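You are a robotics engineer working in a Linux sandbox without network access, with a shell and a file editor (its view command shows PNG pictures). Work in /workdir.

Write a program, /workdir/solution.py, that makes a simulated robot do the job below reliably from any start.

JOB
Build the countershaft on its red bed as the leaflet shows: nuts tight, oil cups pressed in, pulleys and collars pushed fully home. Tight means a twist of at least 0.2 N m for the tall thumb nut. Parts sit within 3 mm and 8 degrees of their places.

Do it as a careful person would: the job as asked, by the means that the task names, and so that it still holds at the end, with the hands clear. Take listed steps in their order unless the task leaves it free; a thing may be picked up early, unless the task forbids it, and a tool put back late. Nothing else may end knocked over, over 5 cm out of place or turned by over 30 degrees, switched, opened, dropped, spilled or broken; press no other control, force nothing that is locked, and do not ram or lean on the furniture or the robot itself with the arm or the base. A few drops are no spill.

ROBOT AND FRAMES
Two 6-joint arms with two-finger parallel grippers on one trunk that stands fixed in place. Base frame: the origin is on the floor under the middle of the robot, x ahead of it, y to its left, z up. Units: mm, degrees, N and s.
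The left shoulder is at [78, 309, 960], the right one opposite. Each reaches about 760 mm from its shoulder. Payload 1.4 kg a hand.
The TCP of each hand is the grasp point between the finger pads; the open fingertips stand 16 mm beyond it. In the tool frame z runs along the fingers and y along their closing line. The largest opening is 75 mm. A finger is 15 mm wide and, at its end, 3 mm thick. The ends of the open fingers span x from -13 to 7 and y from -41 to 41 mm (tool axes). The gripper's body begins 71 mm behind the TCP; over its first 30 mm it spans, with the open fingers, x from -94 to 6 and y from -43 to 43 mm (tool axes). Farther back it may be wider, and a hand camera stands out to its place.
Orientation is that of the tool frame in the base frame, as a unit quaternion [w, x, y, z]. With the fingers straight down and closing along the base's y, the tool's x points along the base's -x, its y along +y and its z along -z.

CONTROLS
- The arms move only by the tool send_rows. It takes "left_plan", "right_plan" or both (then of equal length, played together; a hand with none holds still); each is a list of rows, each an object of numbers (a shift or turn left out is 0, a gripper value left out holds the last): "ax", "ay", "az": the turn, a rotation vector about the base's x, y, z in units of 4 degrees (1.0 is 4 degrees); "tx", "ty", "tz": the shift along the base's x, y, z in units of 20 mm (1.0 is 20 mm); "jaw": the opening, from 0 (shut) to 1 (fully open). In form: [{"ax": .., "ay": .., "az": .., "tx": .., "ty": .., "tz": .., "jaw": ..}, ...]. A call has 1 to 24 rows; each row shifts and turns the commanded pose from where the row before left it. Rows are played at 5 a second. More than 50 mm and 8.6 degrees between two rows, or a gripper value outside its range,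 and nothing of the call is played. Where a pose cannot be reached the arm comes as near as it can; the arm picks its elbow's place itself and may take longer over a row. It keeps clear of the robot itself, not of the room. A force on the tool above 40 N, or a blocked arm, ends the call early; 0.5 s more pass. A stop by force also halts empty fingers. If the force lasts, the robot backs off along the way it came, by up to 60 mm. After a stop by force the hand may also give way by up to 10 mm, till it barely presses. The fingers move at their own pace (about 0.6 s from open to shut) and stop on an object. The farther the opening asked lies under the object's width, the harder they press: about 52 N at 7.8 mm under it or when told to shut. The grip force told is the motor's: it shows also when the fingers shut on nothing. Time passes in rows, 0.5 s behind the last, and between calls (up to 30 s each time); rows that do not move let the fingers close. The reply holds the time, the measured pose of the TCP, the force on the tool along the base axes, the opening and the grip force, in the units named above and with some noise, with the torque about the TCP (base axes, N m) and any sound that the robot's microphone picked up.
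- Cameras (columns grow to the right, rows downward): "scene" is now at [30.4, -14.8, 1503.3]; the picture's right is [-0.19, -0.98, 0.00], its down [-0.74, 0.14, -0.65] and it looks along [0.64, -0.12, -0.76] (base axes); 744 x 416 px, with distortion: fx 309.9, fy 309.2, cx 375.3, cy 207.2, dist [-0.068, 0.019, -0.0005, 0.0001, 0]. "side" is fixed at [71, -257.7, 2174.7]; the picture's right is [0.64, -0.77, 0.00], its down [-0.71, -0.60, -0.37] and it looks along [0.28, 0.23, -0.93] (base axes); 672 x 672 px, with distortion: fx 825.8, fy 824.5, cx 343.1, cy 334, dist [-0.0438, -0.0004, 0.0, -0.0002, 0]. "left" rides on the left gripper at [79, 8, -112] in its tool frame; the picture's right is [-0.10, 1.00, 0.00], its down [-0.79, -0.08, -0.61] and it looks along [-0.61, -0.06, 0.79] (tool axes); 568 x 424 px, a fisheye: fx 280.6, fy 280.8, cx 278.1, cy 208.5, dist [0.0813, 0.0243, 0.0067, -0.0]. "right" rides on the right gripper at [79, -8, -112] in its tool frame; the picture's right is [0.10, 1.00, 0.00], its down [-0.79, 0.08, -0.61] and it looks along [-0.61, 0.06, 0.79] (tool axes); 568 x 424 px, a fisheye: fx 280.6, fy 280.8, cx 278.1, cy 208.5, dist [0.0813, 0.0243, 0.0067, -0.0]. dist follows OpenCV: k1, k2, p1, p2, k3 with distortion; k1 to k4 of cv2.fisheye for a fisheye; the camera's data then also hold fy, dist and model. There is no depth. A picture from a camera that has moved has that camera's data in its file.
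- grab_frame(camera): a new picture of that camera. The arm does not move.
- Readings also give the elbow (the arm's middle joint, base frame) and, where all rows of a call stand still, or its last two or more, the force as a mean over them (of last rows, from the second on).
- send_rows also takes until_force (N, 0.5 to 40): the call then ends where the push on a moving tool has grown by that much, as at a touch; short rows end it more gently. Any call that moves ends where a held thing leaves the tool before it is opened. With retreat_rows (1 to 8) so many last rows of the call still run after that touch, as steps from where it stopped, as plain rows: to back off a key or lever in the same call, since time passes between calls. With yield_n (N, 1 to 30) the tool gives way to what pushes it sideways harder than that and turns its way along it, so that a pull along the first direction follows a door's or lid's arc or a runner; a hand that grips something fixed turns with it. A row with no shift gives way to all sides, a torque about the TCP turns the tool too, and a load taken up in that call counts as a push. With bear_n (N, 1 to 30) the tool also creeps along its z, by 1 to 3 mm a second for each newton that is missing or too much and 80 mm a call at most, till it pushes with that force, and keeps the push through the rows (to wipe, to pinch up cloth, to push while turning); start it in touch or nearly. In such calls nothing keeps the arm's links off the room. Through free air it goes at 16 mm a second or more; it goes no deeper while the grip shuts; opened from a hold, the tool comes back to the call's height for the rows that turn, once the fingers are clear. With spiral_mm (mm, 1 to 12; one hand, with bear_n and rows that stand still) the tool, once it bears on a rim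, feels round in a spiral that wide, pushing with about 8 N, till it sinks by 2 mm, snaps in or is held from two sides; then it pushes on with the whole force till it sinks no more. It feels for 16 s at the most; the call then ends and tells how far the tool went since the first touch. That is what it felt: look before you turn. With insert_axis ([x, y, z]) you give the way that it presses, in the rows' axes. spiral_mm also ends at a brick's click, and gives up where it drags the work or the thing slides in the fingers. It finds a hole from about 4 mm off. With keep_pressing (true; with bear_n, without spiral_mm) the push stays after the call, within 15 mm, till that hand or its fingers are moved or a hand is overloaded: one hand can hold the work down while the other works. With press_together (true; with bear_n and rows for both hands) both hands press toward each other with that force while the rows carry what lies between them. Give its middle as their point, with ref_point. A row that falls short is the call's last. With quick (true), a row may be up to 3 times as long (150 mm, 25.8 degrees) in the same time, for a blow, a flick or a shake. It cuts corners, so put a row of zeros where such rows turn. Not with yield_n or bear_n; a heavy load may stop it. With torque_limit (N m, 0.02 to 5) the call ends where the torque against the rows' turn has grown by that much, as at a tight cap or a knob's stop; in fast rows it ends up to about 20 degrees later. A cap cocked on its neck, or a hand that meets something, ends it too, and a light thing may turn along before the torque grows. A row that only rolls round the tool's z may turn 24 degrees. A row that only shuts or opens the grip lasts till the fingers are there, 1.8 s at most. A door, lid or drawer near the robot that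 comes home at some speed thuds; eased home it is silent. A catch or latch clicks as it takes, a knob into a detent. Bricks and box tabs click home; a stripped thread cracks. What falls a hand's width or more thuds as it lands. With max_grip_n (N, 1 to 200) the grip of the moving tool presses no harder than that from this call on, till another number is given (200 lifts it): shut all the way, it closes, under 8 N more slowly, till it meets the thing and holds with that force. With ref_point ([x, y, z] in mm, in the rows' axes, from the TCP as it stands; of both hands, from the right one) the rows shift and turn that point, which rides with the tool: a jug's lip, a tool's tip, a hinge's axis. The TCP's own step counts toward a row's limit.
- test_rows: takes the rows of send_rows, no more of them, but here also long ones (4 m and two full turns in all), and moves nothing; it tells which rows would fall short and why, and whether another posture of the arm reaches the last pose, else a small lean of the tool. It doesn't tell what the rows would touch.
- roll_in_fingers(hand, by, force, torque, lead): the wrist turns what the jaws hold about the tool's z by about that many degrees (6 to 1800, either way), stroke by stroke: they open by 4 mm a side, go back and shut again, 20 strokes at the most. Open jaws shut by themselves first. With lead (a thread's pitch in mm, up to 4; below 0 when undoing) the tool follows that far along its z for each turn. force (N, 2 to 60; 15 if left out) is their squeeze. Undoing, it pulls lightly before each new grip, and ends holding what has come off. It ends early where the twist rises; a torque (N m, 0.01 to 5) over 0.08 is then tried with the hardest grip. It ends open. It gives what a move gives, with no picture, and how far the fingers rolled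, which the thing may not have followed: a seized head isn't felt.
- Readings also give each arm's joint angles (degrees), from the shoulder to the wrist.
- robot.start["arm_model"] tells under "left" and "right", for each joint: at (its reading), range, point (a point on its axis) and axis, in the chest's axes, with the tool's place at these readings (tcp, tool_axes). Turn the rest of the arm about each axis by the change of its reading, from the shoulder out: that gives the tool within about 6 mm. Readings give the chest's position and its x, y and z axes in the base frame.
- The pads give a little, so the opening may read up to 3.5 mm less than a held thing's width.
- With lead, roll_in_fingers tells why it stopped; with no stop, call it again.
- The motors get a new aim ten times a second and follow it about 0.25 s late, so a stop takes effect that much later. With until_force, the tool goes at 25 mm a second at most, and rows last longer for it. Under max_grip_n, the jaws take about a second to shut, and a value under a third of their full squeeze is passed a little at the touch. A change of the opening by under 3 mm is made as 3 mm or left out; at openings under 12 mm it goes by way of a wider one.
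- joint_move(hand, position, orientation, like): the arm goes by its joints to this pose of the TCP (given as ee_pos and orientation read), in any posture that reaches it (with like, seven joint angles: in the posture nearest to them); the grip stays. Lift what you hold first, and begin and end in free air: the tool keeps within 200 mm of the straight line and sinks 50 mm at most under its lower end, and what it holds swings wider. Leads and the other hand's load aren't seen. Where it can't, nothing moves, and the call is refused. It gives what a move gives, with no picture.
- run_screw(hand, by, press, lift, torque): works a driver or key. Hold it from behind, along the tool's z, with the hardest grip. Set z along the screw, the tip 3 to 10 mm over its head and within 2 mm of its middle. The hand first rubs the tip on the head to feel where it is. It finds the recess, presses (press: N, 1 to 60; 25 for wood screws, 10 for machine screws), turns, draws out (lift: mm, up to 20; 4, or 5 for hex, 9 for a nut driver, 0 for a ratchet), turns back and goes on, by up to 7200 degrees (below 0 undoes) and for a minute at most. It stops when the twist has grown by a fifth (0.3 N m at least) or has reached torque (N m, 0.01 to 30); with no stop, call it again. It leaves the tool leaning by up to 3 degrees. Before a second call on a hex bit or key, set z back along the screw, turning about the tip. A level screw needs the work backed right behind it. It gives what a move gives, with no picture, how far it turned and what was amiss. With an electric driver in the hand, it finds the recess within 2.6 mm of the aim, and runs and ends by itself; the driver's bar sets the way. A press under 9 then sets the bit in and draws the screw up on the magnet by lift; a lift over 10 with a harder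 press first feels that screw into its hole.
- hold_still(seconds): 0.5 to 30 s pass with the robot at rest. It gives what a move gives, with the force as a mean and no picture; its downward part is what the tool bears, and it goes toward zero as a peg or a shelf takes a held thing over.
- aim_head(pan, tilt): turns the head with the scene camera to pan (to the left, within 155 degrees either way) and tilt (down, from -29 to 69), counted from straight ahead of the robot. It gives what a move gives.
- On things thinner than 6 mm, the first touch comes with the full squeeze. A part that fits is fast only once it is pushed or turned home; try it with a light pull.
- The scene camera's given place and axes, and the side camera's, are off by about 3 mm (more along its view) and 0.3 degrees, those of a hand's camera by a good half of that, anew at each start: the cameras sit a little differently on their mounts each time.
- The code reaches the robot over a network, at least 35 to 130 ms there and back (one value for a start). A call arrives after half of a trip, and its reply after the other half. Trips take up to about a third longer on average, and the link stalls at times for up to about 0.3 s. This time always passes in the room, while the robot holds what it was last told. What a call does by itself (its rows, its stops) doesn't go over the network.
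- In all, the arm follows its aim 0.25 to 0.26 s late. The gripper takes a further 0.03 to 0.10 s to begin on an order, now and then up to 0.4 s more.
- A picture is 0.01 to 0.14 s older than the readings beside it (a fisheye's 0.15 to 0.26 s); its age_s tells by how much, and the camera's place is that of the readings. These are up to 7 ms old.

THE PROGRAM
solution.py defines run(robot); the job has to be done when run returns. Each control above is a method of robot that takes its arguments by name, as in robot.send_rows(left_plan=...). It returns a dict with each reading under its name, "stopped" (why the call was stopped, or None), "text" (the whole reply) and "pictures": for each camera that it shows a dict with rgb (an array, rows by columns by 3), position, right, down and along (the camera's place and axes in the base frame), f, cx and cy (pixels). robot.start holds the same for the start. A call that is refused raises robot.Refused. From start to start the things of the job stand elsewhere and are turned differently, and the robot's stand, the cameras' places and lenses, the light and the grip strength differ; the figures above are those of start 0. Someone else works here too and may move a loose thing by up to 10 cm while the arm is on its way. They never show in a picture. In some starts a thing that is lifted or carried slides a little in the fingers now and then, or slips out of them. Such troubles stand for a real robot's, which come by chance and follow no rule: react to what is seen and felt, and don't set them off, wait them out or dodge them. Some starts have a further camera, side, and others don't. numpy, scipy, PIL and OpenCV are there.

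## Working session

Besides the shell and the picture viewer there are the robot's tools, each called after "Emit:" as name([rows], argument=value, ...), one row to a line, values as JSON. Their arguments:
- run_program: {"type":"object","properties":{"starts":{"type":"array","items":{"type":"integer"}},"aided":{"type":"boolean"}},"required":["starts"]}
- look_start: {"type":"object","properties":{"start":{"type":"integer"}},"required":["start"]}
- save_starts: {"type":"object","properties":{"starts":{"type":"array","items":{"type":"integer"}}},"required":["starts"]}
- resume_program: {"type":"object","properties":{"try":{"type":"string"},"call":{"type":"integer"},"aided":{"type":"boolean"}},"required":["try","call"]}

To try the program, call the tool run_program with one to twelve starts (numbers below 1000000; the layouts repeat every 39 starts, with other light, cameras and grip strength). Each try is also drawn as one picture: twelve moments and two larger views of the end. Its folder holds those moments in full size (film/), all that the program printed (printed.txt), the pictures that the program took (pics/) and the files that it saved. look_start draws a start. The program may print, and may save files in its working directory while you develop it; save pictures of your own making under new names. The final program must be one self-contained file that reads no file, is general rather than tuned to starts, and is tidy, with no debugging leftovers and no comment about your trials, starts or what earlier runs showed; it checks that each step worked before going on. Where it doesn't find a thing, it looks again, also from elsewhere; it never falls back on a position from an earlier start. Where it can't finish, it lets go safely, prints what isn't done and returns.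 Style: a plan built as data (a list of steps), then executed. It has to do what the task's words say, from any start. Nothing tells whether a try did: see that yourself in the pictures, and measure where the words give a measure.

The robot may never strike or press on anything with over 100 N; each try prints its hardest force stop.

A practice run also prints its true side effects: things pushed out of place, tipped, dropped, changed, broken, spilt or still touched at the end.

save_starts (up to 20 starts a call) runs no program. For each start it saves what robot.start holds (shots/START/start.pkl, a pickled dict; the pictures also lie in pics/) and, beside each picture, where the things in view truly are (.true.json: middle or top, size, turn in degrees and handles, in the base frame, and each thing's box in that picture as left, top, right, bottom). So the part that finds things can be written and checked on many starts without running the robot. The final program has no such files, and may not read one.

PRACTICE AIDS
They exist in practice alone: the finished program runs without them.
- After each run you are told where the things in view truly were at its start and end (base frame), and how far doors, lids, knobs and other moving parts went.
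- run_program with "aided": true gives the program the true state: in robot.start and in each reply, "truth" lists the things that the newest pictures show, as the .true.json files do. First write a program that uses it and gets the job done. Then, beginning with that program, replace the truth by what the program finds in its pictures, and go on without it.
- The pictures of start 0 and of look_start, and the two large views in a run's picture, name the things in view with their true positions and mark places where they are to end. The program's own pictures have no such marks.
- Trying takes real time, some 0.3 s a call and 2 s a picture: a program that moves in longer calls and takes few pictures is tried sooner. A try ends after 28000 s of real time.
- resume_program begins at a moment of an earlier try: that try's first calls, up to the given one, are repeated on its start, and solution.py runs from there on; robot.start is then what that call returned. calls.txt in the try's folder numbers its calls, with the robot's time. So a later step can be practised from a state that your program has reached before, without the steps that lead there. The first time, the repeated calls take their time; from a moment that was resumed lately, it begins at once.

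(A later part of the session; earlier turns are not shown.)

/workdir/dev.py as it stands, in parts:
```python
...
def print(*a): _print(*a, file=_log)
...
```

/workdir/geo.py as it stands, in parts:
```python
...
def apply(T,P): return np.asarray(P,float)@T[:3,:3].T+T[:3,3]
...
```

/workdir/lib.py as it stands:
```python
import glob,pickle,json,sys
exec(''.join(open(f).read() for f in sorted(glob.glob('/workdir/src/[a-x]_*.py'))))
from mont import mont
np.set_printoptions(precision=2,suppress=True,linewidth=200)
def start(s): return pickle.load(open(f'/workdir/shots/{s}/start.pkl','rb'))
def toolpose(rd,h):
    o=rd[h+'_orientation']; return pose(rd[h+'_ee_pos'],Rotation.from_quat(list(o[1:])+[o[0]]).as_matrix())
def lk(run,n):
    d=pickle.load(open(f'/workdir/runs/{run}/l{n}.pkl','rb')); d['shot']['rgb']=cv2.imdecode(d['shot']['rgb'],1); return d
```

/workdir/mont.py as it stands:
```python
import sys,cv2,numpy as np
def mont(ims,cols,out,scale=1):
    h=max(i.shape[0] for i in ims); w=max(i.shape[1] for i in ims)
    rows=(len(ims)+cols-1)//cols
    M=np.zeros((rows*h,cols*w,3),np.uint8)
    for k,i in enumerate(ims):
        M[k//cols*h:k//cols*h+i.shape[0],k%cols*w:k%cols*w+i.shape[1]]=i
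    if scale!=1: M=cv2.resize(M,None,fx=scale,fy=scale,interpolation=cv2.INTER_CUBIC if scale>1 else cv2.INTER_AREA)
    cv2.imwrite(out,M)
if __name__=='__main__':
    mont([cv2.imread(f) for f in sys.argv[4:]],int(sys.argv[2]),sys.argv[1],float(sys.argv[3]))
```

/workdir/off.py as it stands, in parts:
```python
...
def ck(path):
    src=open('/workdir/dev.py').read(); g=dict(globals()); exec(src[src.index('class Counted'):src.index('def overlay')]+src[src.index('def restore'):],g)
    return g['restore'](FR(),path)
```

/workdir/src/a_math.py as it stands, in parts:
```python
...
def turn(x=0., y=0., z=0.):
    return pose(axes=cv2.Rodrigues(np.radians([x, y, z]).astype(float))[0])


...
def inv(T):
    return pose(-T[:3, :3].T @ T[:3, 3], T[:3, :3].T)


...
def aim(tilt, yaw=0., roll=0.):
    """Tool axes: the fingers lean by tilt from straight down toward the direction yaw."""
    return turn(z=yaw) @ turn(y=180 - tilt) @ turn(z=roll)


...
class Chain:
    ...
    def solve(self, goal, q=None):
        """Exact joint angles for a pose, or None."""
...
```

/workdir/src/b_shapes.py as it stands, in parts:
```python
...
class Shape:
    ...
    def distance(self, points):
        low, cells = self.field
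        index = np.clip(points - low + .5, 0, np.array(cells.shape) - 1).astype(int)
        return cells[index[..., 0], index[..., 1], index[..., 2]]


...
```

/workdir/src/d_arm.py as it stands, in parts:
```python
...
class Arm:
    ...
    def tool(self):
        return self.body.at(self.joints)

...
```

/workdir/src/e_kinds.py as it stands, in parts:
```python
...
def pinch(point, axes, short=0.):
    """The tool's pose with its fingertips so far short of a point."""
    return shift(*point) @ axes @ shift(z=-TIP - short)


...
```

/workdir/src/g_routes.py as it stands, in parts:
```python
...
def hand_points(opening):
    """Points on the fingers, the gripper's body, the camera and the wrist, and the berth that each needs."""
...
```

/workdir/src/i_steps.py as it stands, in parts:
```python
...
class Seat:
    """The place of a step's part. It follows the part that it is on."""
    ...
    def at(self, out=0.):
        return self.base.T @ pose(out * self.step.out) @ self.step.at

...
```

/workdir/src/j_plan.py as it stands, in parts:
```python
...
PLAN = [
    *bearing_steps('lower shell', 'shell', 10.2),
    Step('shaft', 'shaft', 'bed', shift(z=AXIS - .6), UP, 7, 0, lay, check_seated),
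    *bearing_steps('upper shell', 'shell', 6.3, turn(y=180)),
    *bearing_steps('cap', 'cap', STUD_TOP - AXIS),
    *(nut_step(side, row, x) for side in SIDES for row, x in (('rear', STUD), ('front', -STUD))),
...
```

Emit:
run_program(starts=[0,5,11,18,25,30,1,7], aided=true)

```text
start 0: the program ran to its end; ended at 1694 s after 909 calls; force stops 0; side effects: none; picture: runs/037_start0/film.png
truly, at the start (base frame, mm): countershaft bed middle [587.0, 4.0, 786.0], turned -92.0 degrees; bearing shell middle [465.0, 212.0, 765.0], turned -90.0 degrees; bearing shell middle [530.0, 212.0, 761.0], turned -90.0 degrees; bearing cap middle [615.0, 212.0, 765.0], turned -90.0 degrees; bearing shell middle [465.0, -152.0, 765.0], turned -90.0 degrees; bearing shell middle [530.0, -152.0, 761.0], turned -90.0 degrees; bearing cap middle [615.0, -152.0, 765.0], turned -90.0 degrees; stepped countershaft middle [479.0, 27.0, 774.0], turned -87.0 degrees; brass spacer ring middle [465.0, 348.0, 765.0], turned -90.0 degrees; vee pulley middle [551.0, 348.0, 781.0], turned -90.0 degrees; black stop collar middle [636.0, 348.0, 767.0], turned -90.0 degrees; flanged belt pulley middle [499.0, -288.0, 779.0], turned -90.0 degrees; black stop collar middle [600.0, -288.0, 767.0], turned -90.0 degrees; tall thumb nut middle [465.0, 280.0, 766.0], turned -90.0 degrees; tall thumb nut middle [530.0, 280.0, 766.0], turned -90.0 degrees; oil cup middle [615.0, 280.0, 769.0], turned -90.0 degrees
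truly, at the end (base frame, mm): countershaft bed middle [587.0, 4.0, 786.0], turned -91.0 degrees; bearing shell middle [590.0, 59.0, 797.0], turned -92.0 degrees; bearing shell middle [587.0, 59.0, 814.0], turned -92.0 degrees; bearing cap middle [588.0, 59.0, 819.0], turned -92.0 degrees; bearing shell middle [587.0, -50.0, 797.0], turned -92.0 degrees; bearing shell middle [584.0, -50.0, 814.0], turned -92.0 degrees; bearing cap middle [585.0, -51.0, 819.0], turned -92.0 degrees; stepped countershaft middle [587.0, 4.0, 805.0], turned -92.0 degrees; brass spacer ring middle [589.0, 83.0, 805.0], turned -92.0 degrees; vee pulley middle [589.0, 98.0, 805.0], turned -92.0 degrees; black stop collar middle [590.0, 114.0, 805.0], turned -92.0 degrees; flanged belt pulley middle [585.0, -83.0, 805.0], turned -92.0 degrees; black stop collar middle [584.0, -104.0, 805.0], turned -92.0 degrees; tall thumb nut middle [618.0, 59.0, 832.0], turned -107.0 degrees; tall thumb nut middle [558.0, 60.0, 832.0], turned -109.0 degrees; oil cup middle [588.0, 59.0, 841.0], turned -84.0 degrees
TROUBLE shaft c 93 look 30 something is in the way of the left arm
TROUBLE right cap c 225 look 61 the cap is no longer where it was
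end: real 2979 cpu 99 calls 909 pics 198 MB 467

start 5: the program ran to its end; ended at 2413 s after 1440 calls; force stops 0; side effects: none; picture: runs/037_start5/film.png
truly, at the start (base frame, mm): countershaft bed middle [632.0, 40.0, 786.0], turned -119.0 degrees; bearing shell middle [465.0, 212.0, 765.0], turned -90.0 degrees; bearing shell middle [530.0, 212.0, 761.0], turned -90.0 degrees; bearing cap middle [615.0, 212.0, 765.0], turned -90.0 degrees; bearing shell middle [465.0, -152.0, 765.0], turned -90.0 degrees; bearing shell middle [530.0, -152.0, 761.0], turned -90.0 degrees; bearing cap middle [615.0, -152.0, 765.0], turned -90.0 degrees; stepped countershaft middle [463.0, 35.0, 774.0], turned -92.0 degrees; brass spacer ring middle [465.0, 348.0, 765.0], turned -90.0 degrees; vee pulley middle [551.0, 348.0, 781.0], turned -90.0 degrees; black stop collar middle [636.0, 348.0, 767.0], turned -90.0 degrees; flanged belt pulley middle [499.0, -288.0, 779.0], turned -90.0 degrees; black stop collar middle [600.0, -288.0, 767.0], turned -90.0 degrees; tall thumb nut middle [465.0, 280.0, 766.0], turned -90.0 degrees; tall thumb nut middle [530.0, 280.0, 766.0], turned -90.0 degrees; oil cup middle [615.0, 280.0, 769.0], turned -90.0 degrees
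truly, at the end (base frame, mm): countershaft bed middle [632.0, 40.0, 786.0], turned -119.0 degrees; bearing shell middle [660.0, 88.0, 797.0], turned -119.0 degrees; bearing shell middle [658.0, 89.0, 814.0], turned -119.0 degrees; bearing cap middle [659.0, 88.0, 819.0], turned -119.0 degrees; bearing shell middle [606.0, -9.0, 797.0], turned -119.0 degrees; bearing shell middle [604.0, -7.0, 814.0], turned -119.0 degrees; bearing cap middle [605.0, -8.0, 819.0], turned -119.0 degrees; stepped countershaft middle [633.0, 41.0, 805.0], turned -119.0 degrees; brass spacer ring middle [671.0, 109.0, 805.0], turned -119.0 degrees; vee pulley middle [678.0, 122.0, 805.0], turned -119.0 degrees; black stop collar middle [686.0, 136.0, 805.0], turned -119.0 degrees; flanged belt pulley middle [589.0, -36.0, 805.0], turned -119.0 degrees; black stop collar middle [579.0, -55.0, 805.0], turned -119.0 degrees; tall thumb nut middle [685.0, 73.0, 832.0], turned -109.0 degrees; tall thumb nut middle [633.0, 103.0, 832.0], turned -107.0 degrees; oil cup middle [659.0, 88.0, 841.0], turned -95.0 degrees
TROUBLE right upper shell c 159 look 44 the right arm cannot reach [588.  -7. 867.]
TROUBLE right upper shell c 189 look 50 something is in the way of the right arm
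TROUBLE right upper shell c 217 look 56 something is in the way of the right arm
TROUBLE right upper shell c 244 look 62 something is in the way of the right arm
TROUBLE right upper shell c 278 look 68 something is in the way of the right arm
TROUBLE right upper shell c 308 look 74 something is in the way of the right arm
TROUBLE right oil cup c 924 look 188 the oil cup does not go in
TROUBLE left spacer c 1041 look 210 the fingers missed the spacer
TROUBLE left collar c 1214 look 247 the collar has shifted too far in the fingers
TROUBLE right collar c 1381 look 284 the collar does not go in
end: real 4406 cpu 138 calls 1440 pics 296 MB 463

start 11: the program ran to its end; ended at 1720 s after 895 calls; force stops 0; side effects: none; picture: runs/037_start11/film.png
truly, at the start (base frame, mm): countershaft bed middle [598.0, 58.0, 786.0], turned -90.0 degrees; bearing shell middle [465.0, 212.0, 765.0], turned -90.0 degrees; bearing shell middle [530.0, 212.0, 761.0], turned -90.0 degrees; bearing cap middle [615.0, 212.0, 765.0], turned -90.0 degrees; bearing shell middle [465.0, -152.0, 765.0], turned -90.0 degrees; bearing shell middle [530.0, -152.0, 761.0], turned -90.0 degrees; bearing cap middle [615.0, -152.0, 765.0], turned -90.0 degrees; stepped countershaft middle [456.0, 26.0, 774.0], turned -85.0 degrees; brass spacer ring middle [465.0, 348.0, 765.0], turned -90.0 degrees; vee pulley middle [551.0, 348.0, 781.0], turned -90.0 degrees; black stop collar middle [636.0, 348.0, 767.0], turned -90.0 degrees; flanged belt pulley middle [499.0, -288.0, 779.0], turned -90.0 degrees; black stop collar middle [600.0, -288.0, 767.0], turned -90.0 degrees; tall thumb nut middle [465.0, 280.0, 766.0], turned -90.0 degrees; tall thumb nut middle [530.0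, 280.0, 766.0], turned -90.0 degrees; oil cup middle [615.0, 280.0, 769.0], turned -90.0 degrees
truly, at the end (base frame, mm): countershaft bed middle [598.0, 58.0, 786.0], turned -90.0 degrees; bearing shell middle [599.0, 113.0, 797.0], turned -90.0 degrees; bearing shell middle [596.0, 113.0, 814.0], turned -90.0 degrees; bearing cap middle [597.0, 113.0, 819.0], turned -90.0 degrees; bearing shell middle [599.0, 3.0, 797.0], turned -90.0 degrees; bearing shell middle [596.0, 3.0, 814.0], turned -90.0 degrees; bearing cap middle [597.0, 3.0, 819.0], turned -90.0 degrees; stepped countershaft middle [597.0, 58.0, 805.0], turned -90.0 degrees; brass spacer ring middle [597.0, 136.0, 805.0], turned -90.0 degrees; vee pulley middle [597.0, 151.0, 805.0], turned -90.0 degrees; black stop collar middle [597.0, 167.0, 805.0], turned -90.0 degrees; flanged belt pulley middle [598.0, -29.0, 805.0], turned -90.0 degrees; black stop collar middle [598.0, -50.0, 805.0], turned -90.0 degrees; tall thumb nut middle [567.0, 113.0, 832.0], turned -107.0 degrees; tall thumb nut middle [627.0, 113.0, 832.0], turned -103.0 degrees; oil cup middle [597.0, 113.0, 841.0], turned -90.0 degrees
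end: real 3081 cpu 90 calls 895 pics 190 MB 470

start 18: the program ran to its end; ended at 1432 s after 703 calls; force stops 0; side effects: none; picture: runs/037_start18/film.png
truly, at the start (base frame, mm): countershaft bed middle [640.0, 45.0, 786.0], turned -122.0 degrees; bearing shell middle [465.0, 212.0, 765.0], turned -90.0 degrees; bearing shell middle [530.0, 212.0, 761.0], turned -90.0 degrees; bearing cap middle [615.0, 212.0, 765.0], turned -90.0 degrees; bearing shell middle [465.0, -152.0, 765.0], turned -90.0 degrees; bearing shell middle [530.0, -152.0, 761.0], turned -90.0 degrees; bearing cap middle [615.0, -152.0, 765.0], turned -90.0 degrees; stepped countershaft middle [459.0, 32.0, 774.0], turned -88.0 degrees; brass spacer ring middle [465.0, 348.0, 765.0], turned -90.0 degrees; vee pulley middle [551.0, 348.0, 781.0], turned -90.0 degrees; black stop collar middle [636.0, 348.0, 767.0], turned -90.0 degrees; flanged belt pulley middle [499.0, -288.0, 779.0], turned -90.0 degrees; black stop collar middle [600.0, -288.0, 767.0], turned -90.0 degrees; tall thumb nut middle [465.0, 280.0, 766.0], turned -90.0 degrees; tall thumb nut middle [530.0, 280.0, 766.0], turned -90.0 degrees; oil cup middle [615.0, 280.0, 769.0], turned -90.0 degrees
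truly, at the end (base frame, mm): countershaft bed middle [640.0, 45.0, 786.0], turned -122.0 degrees; bearing shell middle [669.0, 92.0, 797.0], turned -122.0 degrees; bearing shell middle [667.0, 92.0, 814.0], turned -122.0 degrees; bearing cap middle [668.0, 92.0, 819.0], turned -121.0 degrees; bearing shell middle [612.0, -2.0, 797.0], turned -122.0 degrees; bearing shell middle [609.0, -1.0, 814.0], turned -122.0 degrees; bearing cap middle [610.0, -2.0, 819.0], turned -122.0 degrees; stepped countershaft middle [639.0, 45.0, 805.0], turned -122.0 degrees; brass spacer ring middle [465.0, 348.0, 765.0], turned -90.0 degrees; vee pulley middle [551.0, 348.0, 781.0], turned -90.0 degrees; black stop collar middle [636.0, 348.0, 767.0], turned -90.0 degrees; flanged belt pulley middle [499.0, -288.0, 779.0], turned -90.0 degrees; black stop collar middle [600.0, -288.0, 767.0], turned -90.0 degrees; tall thumb nut middle [643.0, 108.0, 832.0], turned -110.0 degrees; tall thumb nut middle [694.0, 76.0, 832.0], turned -110.0 degrees; oil cup middle [615.0, 280.0, 769.0], turned -90.0 degrees
TROUBLE right cap c 218 look 58 the right arm cannot reach [549.  -6. 883.]
TROUBLE right rear nut c 516 look 105 stopped in row 6 (right hand): the held thing left the tool; the commanded pose is now the
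TROUBLE right rear nut c 539 look 111 stopped in row 9 (right hand): the held thing left the tool; the commanded pose is now the
TROUBLE right rear nut c 551 look 114 the nut is no longer where it was
TROUBLE right rear nut c 565 look 117 the nut is no longer where it was
TROUBLE right front nut c 685 look 135 no hand can take the nut to its place
TROUBLE right front nut c 690 look 135 no hand can take the nut to its place
TROUBLE right front nut c 692 look 135 no hand can take the nut to its place
TROUBLE right front nut c 694 look 135 no hand can take the nut to its place
TROUBLE right front nut c 696 look 135 no hand can take the nut to its place
TROUBLE right front nut c 698 look 135 no hand can take the nut to its place
TROUBLE right front nut c 700 look 135 no hand can take the nut to its place
TROUBLE right front nut c 702 look 135 no hand can take the nut to its place
GAVE UP right front nut
end: real 2487 cpu 193 calls 703 pics 135 MB 474

start 25: the program ran to its end; ended at 1461 s after 821 calls; force stops 0; side effects: none; picture: runs/037_start25/film.png
truly, at the start (base frame, mm): countershaft bed middle [630.0, 35.0, 786.0], turned -61.0 degrees; bearing shell middle [465.0, 212.0, 765.0], turned -90.0 degrees; bearing shell middle [530.0, 212.0, 761.0], turned -90.0 degrees; bearing cap middle [615.0, 212.0, 765.0], turned -90.0 degrees; bearing shell middle [468.0, -156.0, 765.0], turned -90.0 degrees; bearing shell middle [533.0, -157.0, 761.0], turned -90.0 degrees; bearing cap middle [618.0, -157.0, 765.0], turned -90.0 degrees; stepped countershaft middle [476.0, 24.0, 774.0], turned -80.0 degrees; brass spacer ring middle [465.0, 348.0, 765.0], turned -90.0 degrees; vee pulley middle [551.0, 348.0, 781.0], turned -90.0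 degrees; black stop collar middle [636.0, 348.0, 767.0], turned -90.0 degrees; flanged belt pulley middle [501.0, -292.0, 779.0], turned -90.0 degrees; black stop collar middle [603.0, -293.0, 767.0], turned -90.0 degrees; tall thumb nut middle [465.0, 280.0, 766.0], turned -90.0 degrees; tall thumb nut middle [530.0, 280.0, 766.0], turned -90.0 degrees; oil cup middle [615.0, 280.0, 769.0], turned -90.0 degrees
truly, at the end (base frame, mm): countershaft bed middle [621.0, -2.0, 786.0], turned -27.0 degrees; bearing shell middle [573.0, 24.0, 797.0], turned -27.0 degrees; bearing shell middle [572.0, 21.0, 814.0], turned -27.0 degrees; bearing cap middle [572.0, 22.0, 819.0], turned -27.0 degrees; bearing shell middle [671.0, -26.0, 797.0], turned -27.0 degrees; bearing shell middle [670.0, -28.0, 814.0], turned -27.0 degrees; bearing cap middle [670.0, -27.0, 819.0], turned -27.0 degrees; stepped countershaft middle [622.0, -2.0, 805.0], turned -27.0 degrees; brass spacer ring middle [465.0, 348.0, 765.0], turned -90.0 degrees; vee pulley middle [551.0, 348.0, 781.0], turned -90.0 degrees; black stop collar middle [636.0, 348.0, 767.0], turned -90.0 degrees; flanged belt pulley middle [501.0, -292.0, 779.0], turned -90.0 degrees; black stop collar middle [603.0, -293.0, 767.0], turned -90.0 degrees; tall thumb nut middle [559.0, -4.0, 832.0], turned -107.0 degrees; tall thumb nut middle [586.0, 49.0, 832.0], turned -76.0 degrees; oil cup middle [615.0, 280.0, 769.0], turned -90.0 degrees
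TROUBLE left upper shell c 142 look 38 stopped in row 4 (left hand): the held thing left the tool; the commanded pose is now the 
TROUBLE left rear nut c 345 look 79 something is in the way of the left arm
TROUBLE left rear nut c 348 look 79 something is in the way of the left arm
TROUBLE left rear nut c 351 look 79 something is in the way of the left arm
TROUBLE left rear nut c 354 look 79 something is in the way of the left arm
TROUBLE left rear nut c 357 look 79 something is in the way of the left arm
TROUBLE left rear nut c 360 look 79 something is in the way of the left arm
TROUBLE left rear nut c 363 look 79 something is in the way of the left arm
TROUBLE right rear nut c 648 look 108 the bench does not look as it did
TROUBLE right rear nut c 654 look 108 something is in the way of the right arm
TROUBLE right rear nut c 725 look 111 something is in the way of the right arm
TROUBLE right rear nut c 741 look 113 something is in the way of the right arm
TROUBLE right rear nut c 754 look 115 something is in the way of the right arm
TROUBLE right rear nut c 783 look 120 the bench does not look as it did
TROUBLE right rear nut c 793 look 120 something is in the way of the right arm
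TROUBLE right rear nut c 796 look 120 something is in the way of the right arm
GAVE UP right rear nut
TROUBLE clear c 799 look 120 something is in the way of the right arm
TROUBLE clear c 802 look 120 something is in the way of the right arm
TROUBLE clear c 805 look 120 something is in the way of the right arm
TROUBLE clear c 808 look 120 something is in the way of the right arm
TROUBLE clear c 811 look 120 something is in the way of the right arm
TROUBLE clear c 814 look 120 something is in the way of the right arm
TROUBLE clear c 817 look 120 something is in the way of the right arm
TROUBLE clear c 820 look 120 something is in the way of the right arm
end: real 2848 cpu 93 calls 821 pics 120 MB 473

start 30: the program ran to its end; ended at 1481 s after 786 calls; force stops 0; side effects: none; picture: runs/037_start30/film.png
truly, at the start (base frame, mm): countershaft bed middle [594.0, 62.0, 786.0], turned -83.0 degrees; bearing shell middle [465.0, 212.0, 765.0], turned -90.0 degrees; bearing shell middle [530.0, 212.0, 761.0], turned -90.0 degrees; bearing cap middle [615.0, 212.0, 765.0], turned -90.0 degrees; bearing shell middle [470.0, -151.0, 765.0], turned -90.0 degrees; bearing shell middle [535.0, -151.0, 761.0], turned -90.0 degrees; bearing cap middle [620.0, -150.0, 765.0], turned -90.0 degrees; stepped countershaft middle [457.0, 28.0, 774.0], turned -85.0 degrees; brass spacer ring middle [465.0, 348.0, 765.0], turned -90.0 degrees; vee pulley middle [551.0, 348.0, 781.0], turned -90.0 degrees; black stop collar middle [636.0, 348.0, 767.0], turned -90.0 degrees; flanged belt pulley middle [505.0, -287.0, 779.0], turned -90.0 degrees; black stop collar middle [606.0, -286.0, 767.0], turned -90.0 degrees; tall thumb nut middle [465.0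, 280.0, 766.0], turned -90.0 degrees; tall thumb nut middle [530.0, 280.0, 766.0], turned -90.0 degrees; oil cup middle [615.0, 280.0, 769.0], turned -90.0 degrees
truly, at the end (base frame, mm): countershaft bed middle [594.0, 62.0, 786.0], turned -83.0 degrees; bearing shell middle [586.0, 116.0, 797.0], turned -83.0 degrees; bearing shell middle [588.0, 116.0, 814.0], turned -83.0 degrees; bearing cap middle [600.0, 7.0, 819.0], turned -83.0 degrees; bearing shell middle [600.0, 8.0, 797.0], turned -83.0 degrees; bearing shell middle [600.0, 7.0, 814.0], turned -83.0 degrees; bearing cap middle [586.0, 116.0, 819.0], turned -83.0 degrees; stepped countershaft middle [593.0, 62.0, 805.0], turned -83.0 degrees; brass spacer ring middle [583.0, 142.0, 805.0], turned -83.0 degrees; vee pulley middle [551.0, 348.0, 781.0], turned -90.0 degrees; black stop collar middle [635.0, 348.0, 767.0], turned -90.0 degrees; flanged belt pulley middle [505.0, -287.0, 779.0], turned -90.0 degrees; black stop collar middle [606.0, -286.0, 767.0], turned -90.0 degrees; tall thumb nut middle [616.0, 120.0, 832.0], turned -111.0 degrees; tall thumb nut middle [557.0, 113.0, 832.0], turned -118.0 degrees; oil cup middle [586.0, 116.0, 841.0], turned -92.0 degrees
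TROUBLE left cap c 205 look 51 something is in the way of the right arm
TROUBLE left cap c 237 look 57 something is in the way of the right arm
TROUBLE left spacer c 776 look 159 the left arm cannot reach [583. 148. 848.]
TROUBLE left spacer c 777 look 159 the left arm cannot reach [583. 148. 840.]
TROUBLE left spacer c 778 look 159 the left arm cannot reach [584. 148. 843.]
TROUBLE left spacer c 779 look 159 the left arm cannot reach [584. 149. 847.]
TROUBLE left spacer c 780 look 159 the left arm cannot reach [583. 148. 849.]
TROUBLE left spacer c 781 look 159 the left arm cannot reach [582. 147. 844.]
TROUBLE left spacer c 782 look 159 the left arm cannot reach [583. 148. 845.]
TROUBLE left spacer c 783 look 159 the left arm cannot reach [583. 148. 845.]
GAVE UP left spacer
end: real 2634 cpu 80 calls 786 pics 159 MB 466

start 1: the program ran to its end; ended at 623 s after 352 calls; force stops 0; side effects: none; picture: runs/037_start1/film.png
truly, at the start (base frame, mm): countershaft bed middle [637.0, 26.0, 786.0], turned -69.0 degrees; bearing shell middle [465.0, 212.0, 765.0], turned -90.0 degrees; bearing shell middle [530.0, 212.0, 761.0], turned -90.0 degrees; bearing cap middle [615.0, 212.0, 765.0], turned -90.0 degrees; bearing shell middle [465.0, -152.0, 765.0], turned -90.0 degrees; bearing shell middle [530.0, -152.0, 761.0], turned -90.0 degrees; bearing cap middle [615.0, -152.0, 765.0], turned -90.0 degrees; stepped countershaft middle [488.0, 32.0, 774.0], turned -97.0 degrees; brass spacer ring middle [465.0, 348.0, 765.0], turned -90.0 degrees; vee pulley middle [551.0, 348.0, 781.0], turned -90.0 degrees; black stop collar middle [636.0, 348.0, 767.0], turned -90.0 degrees; flanged belt pulley middle [499.0, -288.0, 779.0],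 turned -90.0 degrees; black stop collar middle [600.0, -288.0, 767.0], turned -90.0 degrees; tall thumb nut middle [465.0, 280.0, 766.0], turned -90.0 degrees; tall thumb nut middle [530.0, 280.0, 766.0], turned -90.0 degrees; oil cup middle [615.0, 280.0, 769.0], turned -90.0 degrees
truly, at the end (base frame, mm): countershaft bed middle [642.0, -20.0, 786.0], turned -12.0 degrees; bearing shell middle [589.0, -7.0, 797.0], turned -12.0 degrees; bearing shell middle [588.0, -10.0, 814.0], turned -12.0 degrees; bearing cap middle [588.0, -9.0, 819.0], turned -12.0 degrees; bearing shell middle [696.0, -30.0, 797.0], turned -12.0 degrees; bearing shell middle [695.0, -33.0, 814.0], turned -12.0 degrees; bearing cap middle [695.0, -32.0, 819.0], turned -12.0 degrees; stepped countershaft middle [642.0, -20.0, 805.0], turned -12.0 degrees; brass spacer ring middle [465.0, 348.0, 765.0], turned -90.0 degrees; vee pulley middle [551.0, 348.0, 781.0], turned -90.0 degrees; black stop collar middle [635.0, 348.0, 767.0], turned -90.0 degrees; flanged belt pulley middle [499.0, -288.0, 779.0], turned -90.0 degrees; black stop collar middle [600.0, -288.0, 767.0], turned -90.0 degrees; tall thumb nut middle [594.0, 21.0, 832.0], turned -52.0 degrees; tall thumb nut middle [530.0, 280.0, 766.0], turned -90.0 degrees; oil cup middle [615.0, 280.0, 769.0], turned -90.0 degrees
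TROUBLE left rear nut c 302 look 73 the bench does not look as it did
TROUBLE left rear nut c 317 look 74 something is in the way of the left arm
TROUBLE left rear nut c 320 look 74 something is in the way of the left arm
TROUBLE left rear nut c 323 look 74 something is in the way of the left arm
TROUBLE left rear nut c 326 look 74 something is in the way of the left arm
TROUBLE left rear nut c 329 look 74 something is in the way of the left arm
TROUBLE left rear nut c 332 look 74 something is in the way of the left arm
TROUBLE left rear nut c 335 look 74 something is in the way of the left arm
GAVE UP left rear nut
TROUBLE clear c 336 look 74 something is in the way of the left arm
TROUBLE clear c 339 look 74 something is in the way of the left arm
TROUBLE clear c 342 look 74 something is in the way of the left arm
TROUBLE clear c 345 look 74 something is in the way of the left arm
end: real 1167 cpu 52 calls 352 pics 74 MB 486

start 7: the program ran to its end; ended at 1945 s after 1113 calls; force stops 0; side effects: none; picture: runs/037_start7/film.png
truly, at the start (base frame, mm): countershaft bed middle [629.0, 14.0, 786.0], turned -110.0 degrees; bearing shell middle [465.0, 212.0, 765.0], turned -90.0 degrees; bearing shell middle [530.0, 212.0, 761.0], turned -90.0 degrees; bearing cap middle [615.0, 212.0, 765.0], turned -90.0 degrees; bearing shell middle [465.0, -152.0, 765.0], turned -90.0 degrees; bearing shell middle [530.0, -152.0, 761.0], turned -90.0 degrees; bearing cap middle [615.0, -152.0, 765.0], turned -90.0 degrees; stepped countershaft middle [490.0, 26.0, 774.0], turned -84.0 degrees; brass spacer ring middle [465.0, 348.0, 765.0], turned -90.0 degrees; vee pulley middle [551.0, 348.0, 781.0], turned -90.0 degrees; black stop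 collar middle [636.0, 348.0, 767.0], turned -90.0 degrees; flanged belt pulley middle [499.0, -288.0, 779.0], turned -90.0 degrees; black stop collar middle [600.0, -288.0, 767.0], turned -90.0 degrees; tall thumb nut middle [465.0, 280.0, 766.0], turned -90.0 degrees; tall thumb nut middle [530.0, 280.0, 766.0], turned -90.0 degrees; oil cup middle [615.0, 280.0, 769.0], turned -90.0 degrees
truly, at the end (base frame, mm): countershaft bed middle [629.0, 14.0, 786.0], turned -110.0 degrees; bearing shell middle [650.0, 66.0, 797.0], turned -110.0 degrees; bearing shell middle [647.0, 66.0, 814.0], turned -110.0 degrees; bearing cap middle [648.0, 66.0, 819.0], turned -110.0 degrees; bearing shell middle [612.0, -38.0, 797.0], turned -110.0 degrees; bearing shell middle [609.0, -37.0, 814.0], turned -110.0 degrees; bearing cap middle [610.0, -38.0, 819.0], turned -110.0 degrees; stepped countershaft middle [630.0, 15.0, 805.0], turned -110.0 degrees; brass spacer ring middle [657.0, 89.0, 805.0], turned -110.0 degrees; vee pulley middle [662.0, 103.0, 805.0], turned -110.0 degrees; black stop collar middle [667.0, 118.0, 805.0], turned -110.0 degrees; flanged belt pulley middle [599.0, -68.0, 805.0], turned -110.0 degrees; black stop collar middle [592.0, -88.0, 805.0], turned -110.0 degrees; tall thumb nut middle [677.0, 55.0, 832.0], turned -101.0 degrees; tall thumb nut middle [620.0, 76.0, 832.0], turned -114.0 degrees; oil cup middle [648.0, 66.0, 841.0], turned -88.0 degrees
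TROUBLE left oil cup c 623 look 121 the oil cup is no longer where it was
TROUBLE right flanged pulley c 811 look 163 the flanged pulley sticks on the end of the shaft
TROUBLE right collar c 1016 look 205 the collar does not go in
TROUBLE right collar c 1049 look 212 the collar has shifted too far in the fingers
end: real 3702 cpu 102 calls 1113 pics 224 MB 485
```

```bash
cd /workdir; sort -k2 -n /tmp/mon.txt | tail -2; for s in 0 5 7 11; do grep "^  T" runs/037_start$s/log.txt | sed 's/  T //; s/bearing //; s/countershaft//; s/tall thumb //; s/black stop //; s/ \+/ /g' | tr '\n' ';'; echo; done; awk '/== left rear nut/{f=1} f' runs/037_start1/log.txt | cut -c1-150 | head -60
```

```text
07:29:57 3178 2.74 17
07:28:57 3400 6.43 17
 bed [ 0. 0. 46.] 0.0 0;shell [ 2. 55. 57.] -1.0 8;shell [-1. 55. 74.] -1.0 172;cap [ 0. 55. 79.] -1.0 0;shell [ 0.9 -54. 57. ] -1.0 8;shell [ -2.1 -54. 74. ] -1.0 172;cap [ -1. -55. 79.] -1.0 0;stepped [ 0. 0. 65.] -1.0 23;brass spacer ring [ 0.6 79. 65. ] -1.0 13;vee pulley [ 0.4 94. 65. ] -1.0 5;collar [ 1.1 110. 65. ] -1.0 1;flanged belt pulley [ -0.5 -87. 65. ] -1.0 24;collar [ -1.1 -108. 65. ] -1.0 3;nut [30. 55.5 92. ] -16.0 0;nut [-30. 55.5 92. ] -18.0 0;oil cup [ 0. 55. 101.] 7.0 0;
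 bed [ 0. 0. 46.] 0.0 0;shell [ 1.2 55.6 57. ] 0.0 8;shell [-1. 55.5 74. ] 0.0 172;cap [ 0.3 55.1 79. ] 0.0 0;shell [ 1. -55.5 57. ] 0.0 8;shell [ -1.7 -54.7 74. ] 0.0 172;cap [ -0.3 -55.1 79. ] 0.0 0;stepped [ 0.4 1.4 65. ] 0.0 45;brass spacer ring [ 0.7 79.3 65. ] 0.0 60;vee pulley [ 0.5 94. 65. ] 0.0 31;collar [ 0.7 110.1 65. ] 0.0 14;flanged belt pulley [ -0.8 -87.3 65. ] 0.0 31;collar [ -0.3 -108.8 65. ] 0.0 6;nut [30.4 54.6 92. ] 10.0 0;nut [-29.7 55.6 92. ] 12.0 0;oil cup [ 0.3 55.1 101. ] 24.0 0;
 bed [ 0. 0. 46.] 0.0 0;shell [ 1.9 56. 57. ] 0.0 8;shell [-0.9 55. 74. ] 0.0 172;cap [ 0.1 55.4 79. ] 0.0 0;shell [ 1.8 -54.7 57. ] 0.0 7;shell [ -1.4 -54.8 74. ] 0.0 173;cap [ -0.1 -55.4 79. ] 0.0 0;stepped [ 0.6 1.3 65. ] 0.0 45;brass spacer ring [ 0.7 80.1 65. ] 0.0 60;vee pulley [ 0.6 94.9 65. ] 0.0 31;collar [ 0.1 110.7 65. ] 0.0 24;flanged belt pulley [ -0.1 -87.3 65. ] 0.0 43;collar [ 0.1 -108.5 65. ] 0.0 1;nut [31.1 54.9 92. ] 9.0 0;nut [-29.7 55.2 92. ] -4.0 0;oil cup [ 0.1 55.4 101. ] 22.0 0;
 bed [ 0. 0. 46.] 0.0 0;shell [ 1. 55. 57.] 0.0 8;shell [-2. 55. 74.] 0.0 172;cap [-1. 55. 79.] 0.0 0;shell [ 1. -55. 57.] 0.0 7;shell [ -2. -55. 74.] 0.0 173;cap [ -1. -55. 79.] 0.0 0;stepped [-1. 0. 65.] 0.0 23;brass spacer ring [-1. 78. 65.] 0.0 2;vee pulley [-1. 93. 65.] 0.0 7;collar [ -1. 109. 65.] 0.0 6;flanged belt pulley [ 0. -87. 65.] 0.0 31;collar [ 0. -108. 65.] 0.0 5;nut [-31. 55. 92.] -17.0 0;nut [29. 55. 92.] -13.0 0;oil cup [ -1. 55. 101.] 0.0 0;
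== left rear nut left score -6.1 [468.08 284.22 766.05] z [ 0.7  -0.07 -0.71] [ 0.7  -0.11 -0.71] stop None c 222 t 339.7
  look 62 c225 l m0.74 d [-0.3  0.1 -0.2  0.  -0.1  0.3] p 1.0
  found 0.76 [-0.1 -0.1  0.   0.   0.  -0.2] 0.76 [-0.1 -0.1  0.   0.   0.  -0.2]
  look 63 c227 l m0.70 d [ 0.   0.3  0.3 -0.   0.  -0. ] p 0.4
  take nut True [-0.1  1.1  0.7 -0.  -0.1  0. ] c 231
  look 64 c233 l m0.68 d [ 0.3  0.2 -0.1 -0.1  0.1 -0.1] p -1.0
  opening 23.5 49.9 off [-0.1  0.4 -0.9 -0.  -0.2 -0.1]
    held 0.64 [ 0.1  0.   0.1  0.2  0.1 -0. ] true-est [-0.3  0.1  0.7] 1
  look 65 c235 l m0.72 d [-0.5 -0.4  0.3  0.   0.   0.1] p -1.0
    grip 0.63 0.58 [ 0.9 -0.2 -0.1  0.  -0.1  0. ]
    held 0.63 [-0.2 -0.1  0.   0.2  0.4  0. ] true-est [ 0.5 -0.4 -0.5] 1
  look 66 c238 l m0.73 d [-1.2 -0.1 -0.7  0.1  0.1 -0.1] p 1.0
    grip 0.65 0.64 [ 0.8  0.  -0.1  0.  -0.1 -0. ]
    held 0.65 [ 0.  0.  0.  0. -0. -0.] true-est [-0.3 -0.4 -0.3] 1
  air 4.2 [-0.06  0.71 -0.  ] [0. 0. 0.]
  look 67 c242 l m0.72 d [ 0.3  0.1 -0.7  0.1  0.1  0. ] p 1.0
    held 0.65 [-0.  -0.1 -0.   0.   0.   0. ] true-est [-0.2 -0.2  0. ] 0
  peck 0 -6.6 [0.24 0.08 0.  ] part [ 0.24  0.08  7.38  0.14 -0.03  0.26]
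  sweep left 53.0 6.0 -84.0
  look 68 c247 l m0.74 d [-0.2 -0.5 -0.1 -0.1 -0.1 -0.2] p 1.0
  gauge nut 0.71 0.71 [-0.13  0.13  7.12  0.07  0.71 -0.05]
  look 69 c261 l m0.72 d [ 1.4  0.5 -3.7  0.1  0.4 -0.7] p 1.0
  gauge nut 0.68 0.68 [-0.16 -0.12  5.42 -0.05  0.1  -0.05]
  look 70 c274 l m0.73 d [ 0.   0.7  2.1 -0.1 -0.2  0.4] p 0.8
  gauge nut 0.66 0.66 [-0.17 -0.01  3.6   0.04 -0.02  0.02]
    fit False 0.48 [ 1.2 -1.6  2.1  0.1  0.6 -0.3]
  look 71 c287 l m0.72 d [ 0.5 -1.2  3.  -0.2 -0.2 -0. ] p 1.0
  gauge nut 0.62 0.62 [-0.22 -0.06  1.75 -0.08 -0.5  -0.03]
  look 72 c296 l m0.73 d [ 0.5 -1.  -0.9 -0.1 -0.1 -0.5] p 1.0
  gauge nut 0.64 0.65 [-0.32  0.36  0.27  0.88  1.46 -0.06]
   twist [-0.01, -0.05, 0.0] 49.9
   twist [0.08, 0.1, 0.05] 50.8
   twist [0.03, 0.1, 0.04] 50.5
   twist [0.02, -0.02, 0.02] 49.7
    fit False 0.29 [ 2.  -0.1 -1.4  0.5  0.2 -0.5]
    fit True 0.28 [ 13.9   1.1 -16.7   4.3   7.4  -0.7]
  look 73 c302 l m0.00 d [0. 0. 0. 0. 0. 0.] p -1.0
left rear nut: the bench does not look as it did
CHECKPOINT t302 call 302 clock 539.0 real 917
    cand bed 1.37 [649.5  34.2 785.9] [0. 0. 1.] 0 taken
    cand tray 1.7 [ 572.7 -216.3  745.7] [-0.  0.  1.] 0 taken
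    cand tray 1.68 [573.6 283.3 745.7] [-0. -0.  1.] 0 taken
    cand rest 1.64 [491.   35.7 753.3] [-0. -0.  1.] 0 taken
  furniture bed [ 9.6  3.9  0.   0.   0.  17.7]
  furniture tray [-0.5 -0.6  0.  -0.   0.  -0.1]
  furniture tray [ 1.2 -0.8  0.   0.   0.  -0.1]
  furniture rest [ 0.3 -0.9 -0.   0.   0.  -0.2]
  sweep left 50.0 -12.0 -102.0
  look 74 c310 l m0.66 d [-0.9  0.4 -0.3  0.2  0.   0.7] p 1.0
  gauge nut 0.73 0.73 [-0.1  -0.11  0.11  0.22 -0.11 -0.02]
   twist [0.01, 0.22, 0.06] 50.1
   twist [0.08, 0.1, 0.04] 49.6
   twist [0.09, -0.04, 0.34] 49.5
   twist [0.13, -0.19, 0.56] 50.2
left rear nut: something is in the way of the left arm
CHECKPOINT t317 call 317 clock 569.5 real 985
left rear nut: something is in the way of the left arm
CHECKPOINT t320 call 320 clock 574.0 real 1000
left rear nut: something is in the way of the left arm
CHECKPOINT t323 call 323 clock 578.6 real 1015
```

```bash
cd /workdir; ls runs/037_start1/film; python3 mont.py v/m.jpg 2 .45 runs/037_start1/o7[1-4].jpg; sed -n '296,302p;311,318p' runs/037_start1/calls.txt | cut -c1-220; python3 - <<'E'
from off import *
for n in (71,72,73,74):
    d=lk('037_start1',n); print(n,d['q'],d['order']-d['q'],d['opening'],[(x['centre'],x['yaw']) for x in d['truth'] if 'bed' in x['name'] or ('nut' in x['name'] and x['centre'][2]>800)])
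for c in (317,320,323):
    b=ck(f'runs/037_start1/t{c}.ck'); a=b.arms['left']; print(c,a.q,a.order,a.opening,a.tool[:3,3])
E
```

```text
00_0s.png
01_23s.png
02_75s.png
03_114s.png
04_143s.png
05_181s.png
06_227s.png
07_283s.png
08_350s.png
09_492s.png
10_579s.png
11_623s.png
296 529.4 s grab_frame
297 531.3 s send_rows
298 532.9 s send_rows
299 534.2 s send_rows
300 535.8 s send_rows
301 539.0 s send_rows
302 539.1 s grab_frame
311 557.9 s send_rows
312 559.3 s send_rows
313 560.9 s send_rows
314 562.4 s send_rows
315 563.9 s send_rows
316 567.5 s send_rows
317 569.5 s send_rows
318 571.0 s send_rows
71 [ 28.57  67.59  38.72  38.03 131.04  42.11] [ 0.19  1.04 -0.2   0.55  0.34  0.4 ] 35.9 [([637.0, 26.0, 786.0], -69.0), ([645.0, 88.0, 834.0], 49.0)]
72 [ 28.5   67.81  39.4   37.79 130.9   42.11] [ 0.2   0.92 -0.22  0.24  0.48  0.28] 36.2 [([637.0, 26.0, 786.0], -69.0), ([645.0, 88.0, 833.0], 44.0)]
73 [ 29.25  67.47  38.31  44.73 130.91  28.29] [-0.57  1.41  0.35 -5.96  0.76 14.5 ] 36.2 [([646.0, 30.0, 786.0], -51.0), ([635.0, 92.0, 833.0], -27.0)]
74 [ 29.57  61.27  47.04  40.87 129.63  45.18] [ 0.16  0.8   0.63 -0.56  0.37  0.27] 36.2 [([646.0, 30.0, 786.0], -51.0), ([635.0, 92.0, 833.0], -21.0)]
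317 [ 33.14  66.34  37.11  47.85 118.64  29.91] [ 32.98  64.9   35.32  50.31 119.81  30.51] 36.5 [586.29  26.79 848.1 ]
320 [ 33.1   64.1   41.91  44.62 119.2   29.59] [ 33.27  61.96  39.78  47.37 119.82  30.18] 46.4 [586.63  32.61 847.49]
323 [ 32.93  61.17  47.99  40.4  119.78  29.32] [ 33.12  58.93  45.95  43.2  120.43  29.83] 56.7 [585.41  37.54 848.01]
```

View /workdir/v/m.jpg

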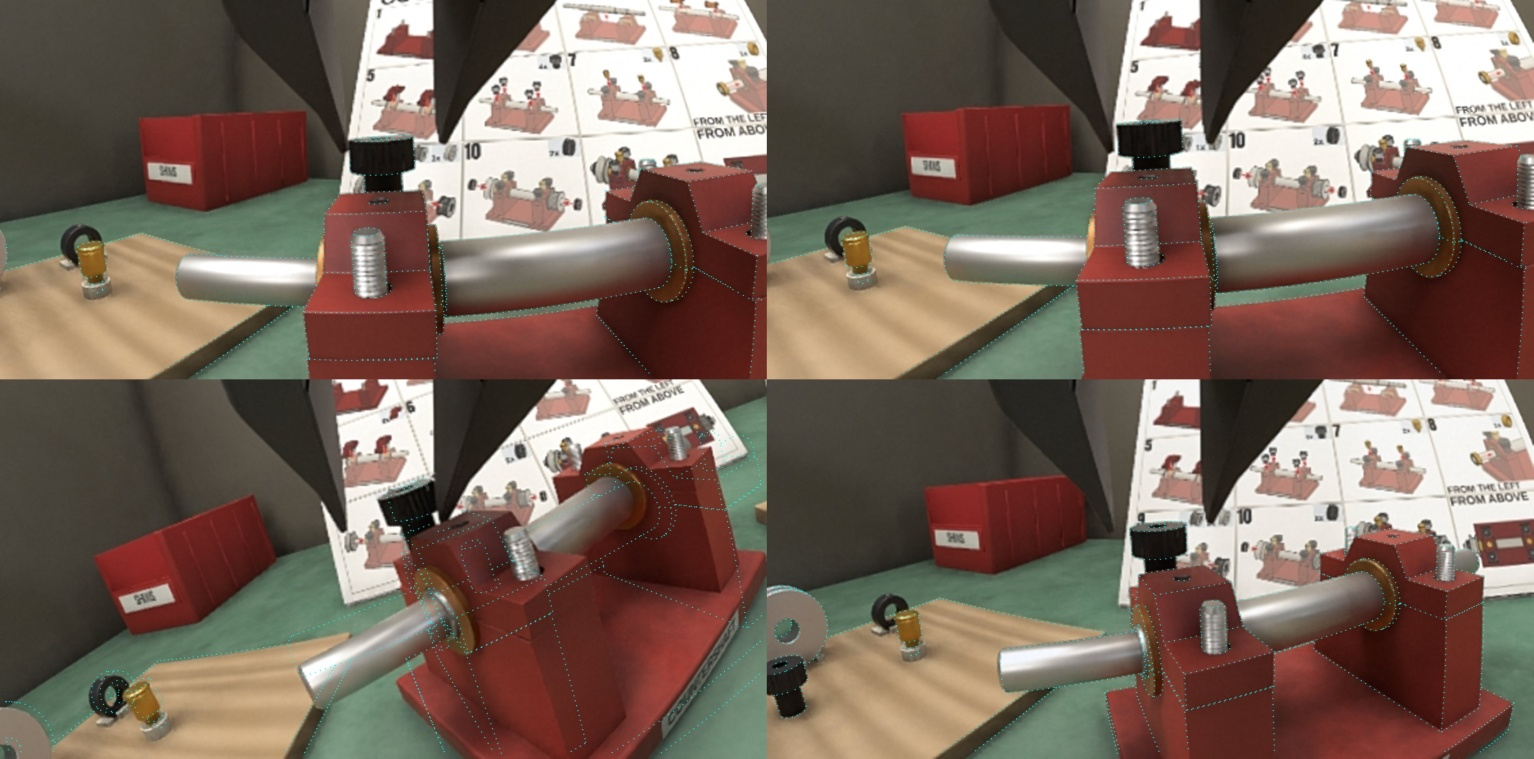

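```bash
cd /workdir; python3 - <<'E'
from off import *
b=ck('runs/037_start1/t302.ck'); seat=Seat(b,PLAN[7]); a=b.arms['left']
for n in (68,69,70,71,72,73):
    d=lk('037_start1',n); M=inv(seat.at())@d['after']; print(n,'tip',apply(M,(0,0,16)),'z',M[:3,2],d['order']-d['q'],d['reply']['left_force'],d['reply']['left_torque'])
print(a.lag)
hold=pinch((3,0,19.5),aim(53)); P,be=hand_points(36)
for an in range(6,-90,-10):
    T=seat.at()@turn(z=an)@hold; dd=b.distance(apply(T,P),b.placed['left rear nut'])-be; print(an,a.body.solve(T),dd.min().round(1),P[dd.argmin()],'wrist',apply(T,(-44,0,-205)).round(),'cam',apply(T,(96,0,-112)).round())
E
python3 mont.py v/m.jpg 2 1 runs/037_start1/film/09* runs/037_start1/film/10*;  awk '/== left rear nut/{f=1} f' runs/037_start25/log.txt | cut -c1-150 | sed -n '18,42p'
```

```text
68 tip [-16.1   -3.04  43.38] z [ 0.8   0.08 -0.6 ] [ 0.28  0.42  0.4  -0.44  0.54  0.3 ] [-2.5, 1.2, -0.7] [-0.03, 0.02, -0.04]
69 tip [ 6.7  -4.63 31.07] z [ 0.8   0.06 -0.6 ] [ 0.2   0.83  0.95 -0.27  0.73  0.28] [0.1, -1.2, 0.4] [-0.01, 0.02, -0.02]
70 tip [ 5.42 -3.36 35.09] z [ 0.81  0.08 -0.59] [0.15 1.05 0.32 0.27 0.35 0.2 ] [1.2, -0.3, 1.1] [-0.04, -0.03, -0.05]
71 tip [ 5.28 -3.99 31.28] z [ 0.8   0.07 -0.59] [ 0.19  1.04 -0.2   0.55  0.34  0.4 ] [-2.9, 2.4, 0.3] [-0.02, -0.03, -0.04]
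72 tip [ 4.36 -3.24 23.84] z [ 0.8   0.07 -0.6 ] [ 0.2   0.92 -0.22  0.24  0.48  0.28] [-2.9, 2.5, -0.5] [0.0, 0.06, -0.02]
73 tip [-17.02  14.68  23.14] z [ 0.76  0.1  -0.64] [-0.57  1.41  0.35 -5.96  0.76 14.5 ] [0.2, 1.6, 4.1] [1.16, 1.12, -1.68]
[[-0.26 -0.91 -0.76 -0.69 -0.42 -0.43]
 [ 0.25  0.84  0.43  0.2   0.52  0.3 ]]
6 [ 28.27  68.03  39.48  38.54 131.07  42.45] 9.0 [  8. -18. -50.] wrist [ 517.   25. 1006.] cam [508.  21. 838.]
-4 [ 26.92  59.93  56.63  22.82 123.77  31.58] 9.0 [  8. -18. -50.] wrist [ 508.   49. 1006.] cam [498.  46. 838.]
-14 [ 25.23  55.55  66.11  13.04 115.41  22.24] 7.9 [  6.5  -18.     7.83] wrist [ 502.   74. 1006.] cam [492.  73. 838.]
-24 [ 23.28  52.98  71.78   6.94 106.32  13.96] 5.8 [  6.5  -18.     7.83] wrist [ 501.  100. 1006.] cam [491. 100. 838.]
-34 [21.14 51.71 74.65  3.77 96.78  6.3 ] 3.7 [  6.5  -21.3   11.67] wrist [ 505.  125. 1006.] cam [495. 127. 838.]
-44 [18.92 51.55 75.08  3.23 87.06 -1.11] 2.2 [  6.5 -20.6  15.5] wrist [ 513.  150. 1006.] cam [503. 153. 838.]
-54 [16.74 52.48 73.11  5.26 77.41 -8.64] 1.0 [  6.5 -20.6  15.5] wrist [ 525.  172. 1006.] cam [516. 178. 838.]
-64 [ 14.72  54.61  68.52  10.09  68.1  -16.65] 1.0 [  6.5 -20.6  15.5] wrist [ 540.  192. 1006.] cam [533. 199. 838.]
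-74 [ 12.94  58.28  60.63  18.28  59.4  -25.57] 1.0 [  6.5 -18.   15.5] wrist [ 559.  210. 1006.] cam [553. 218. 838.]
-84 [ 11.47  64.59  47.22  31.26  51.62 -35.89] 1.0 [  6.5 -18.   15.5] wrist [ 581.  223. 1006.] cam [577. 232. 838.]
    held 0.65 [-0.  -0.1 -0.1 -0.   0.   0. ] true-est [-0.5  0.2  0.1] 0
  peck 1 -6.7 [-0.17  0.29 -0.  ] part [-0.17  0.29  7.35  0.42  0.18  0.35]
  sweep left 50.0 6.0 -102.0
  look 75 c296 l m0.69 d [-0.2 -1.  -0.8 -0.2  0.1 -0.2] p 1.0
  gauge nut 0.74 0.75 [-0.11  0.23  7.3   0.01 -0.06 -0.  ]
  look 76 c308 l m0.68 d [ 1.4 -0.7  0.3  0.   0.2 -0.6] p 1.0
  gauge nut 0.62 0.62 [-0.23  0.14  5.34 -0.14 -0.01 -0.07]
  look 77 c319 l m0.67 d [-0.5  0.  -0.4  0.   0.  -0.2] p 1.0
  gauge nut 0.6 0.61 [-0.3   0.21  3.46 -0.12 -0.1  -0.12]
  look 78 c330 l m0.69 d [ 0.7 -0.1  0.3 -0.1 -0.3  0.3] p 1.0
  gauge nut 0.6 0.61 [-0.29  0.24  1.53 -0.09  0.12 -0.04]
  look 79 c337 l m0.71 d [-2.3  0.3 -0.6  0.2  0.   0.1] p 1.0
  gauge nut 0.63 0.63 [-0.28  0.23  0.51 -0.23 -0.36 -0.09]
   twist [0.23, 0.16, 0.07] 59.6
   twist [0.25, 0.03, 0.06] 60.4
   twist [0.1, -0.2, 0.02] 59.8
   twist [0.11, -0.07, 0.05] 60.1
   twist [0.02, -0.33, 0.02] 60.5
left rear nut: something is in the way of the left arm
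CHECKPOINT t345 call 345 clock 607.8 real 1086
left rear nut: something is in the way of the left arm
CHECKPOINT t348 call 348 clock 612.4 real 1100
left rear nut: something is in the way of the left arm
CHECKPOINT t351 call 351 clock 616.7 real 1114
left rear nut: something is in the way of the left arm
```

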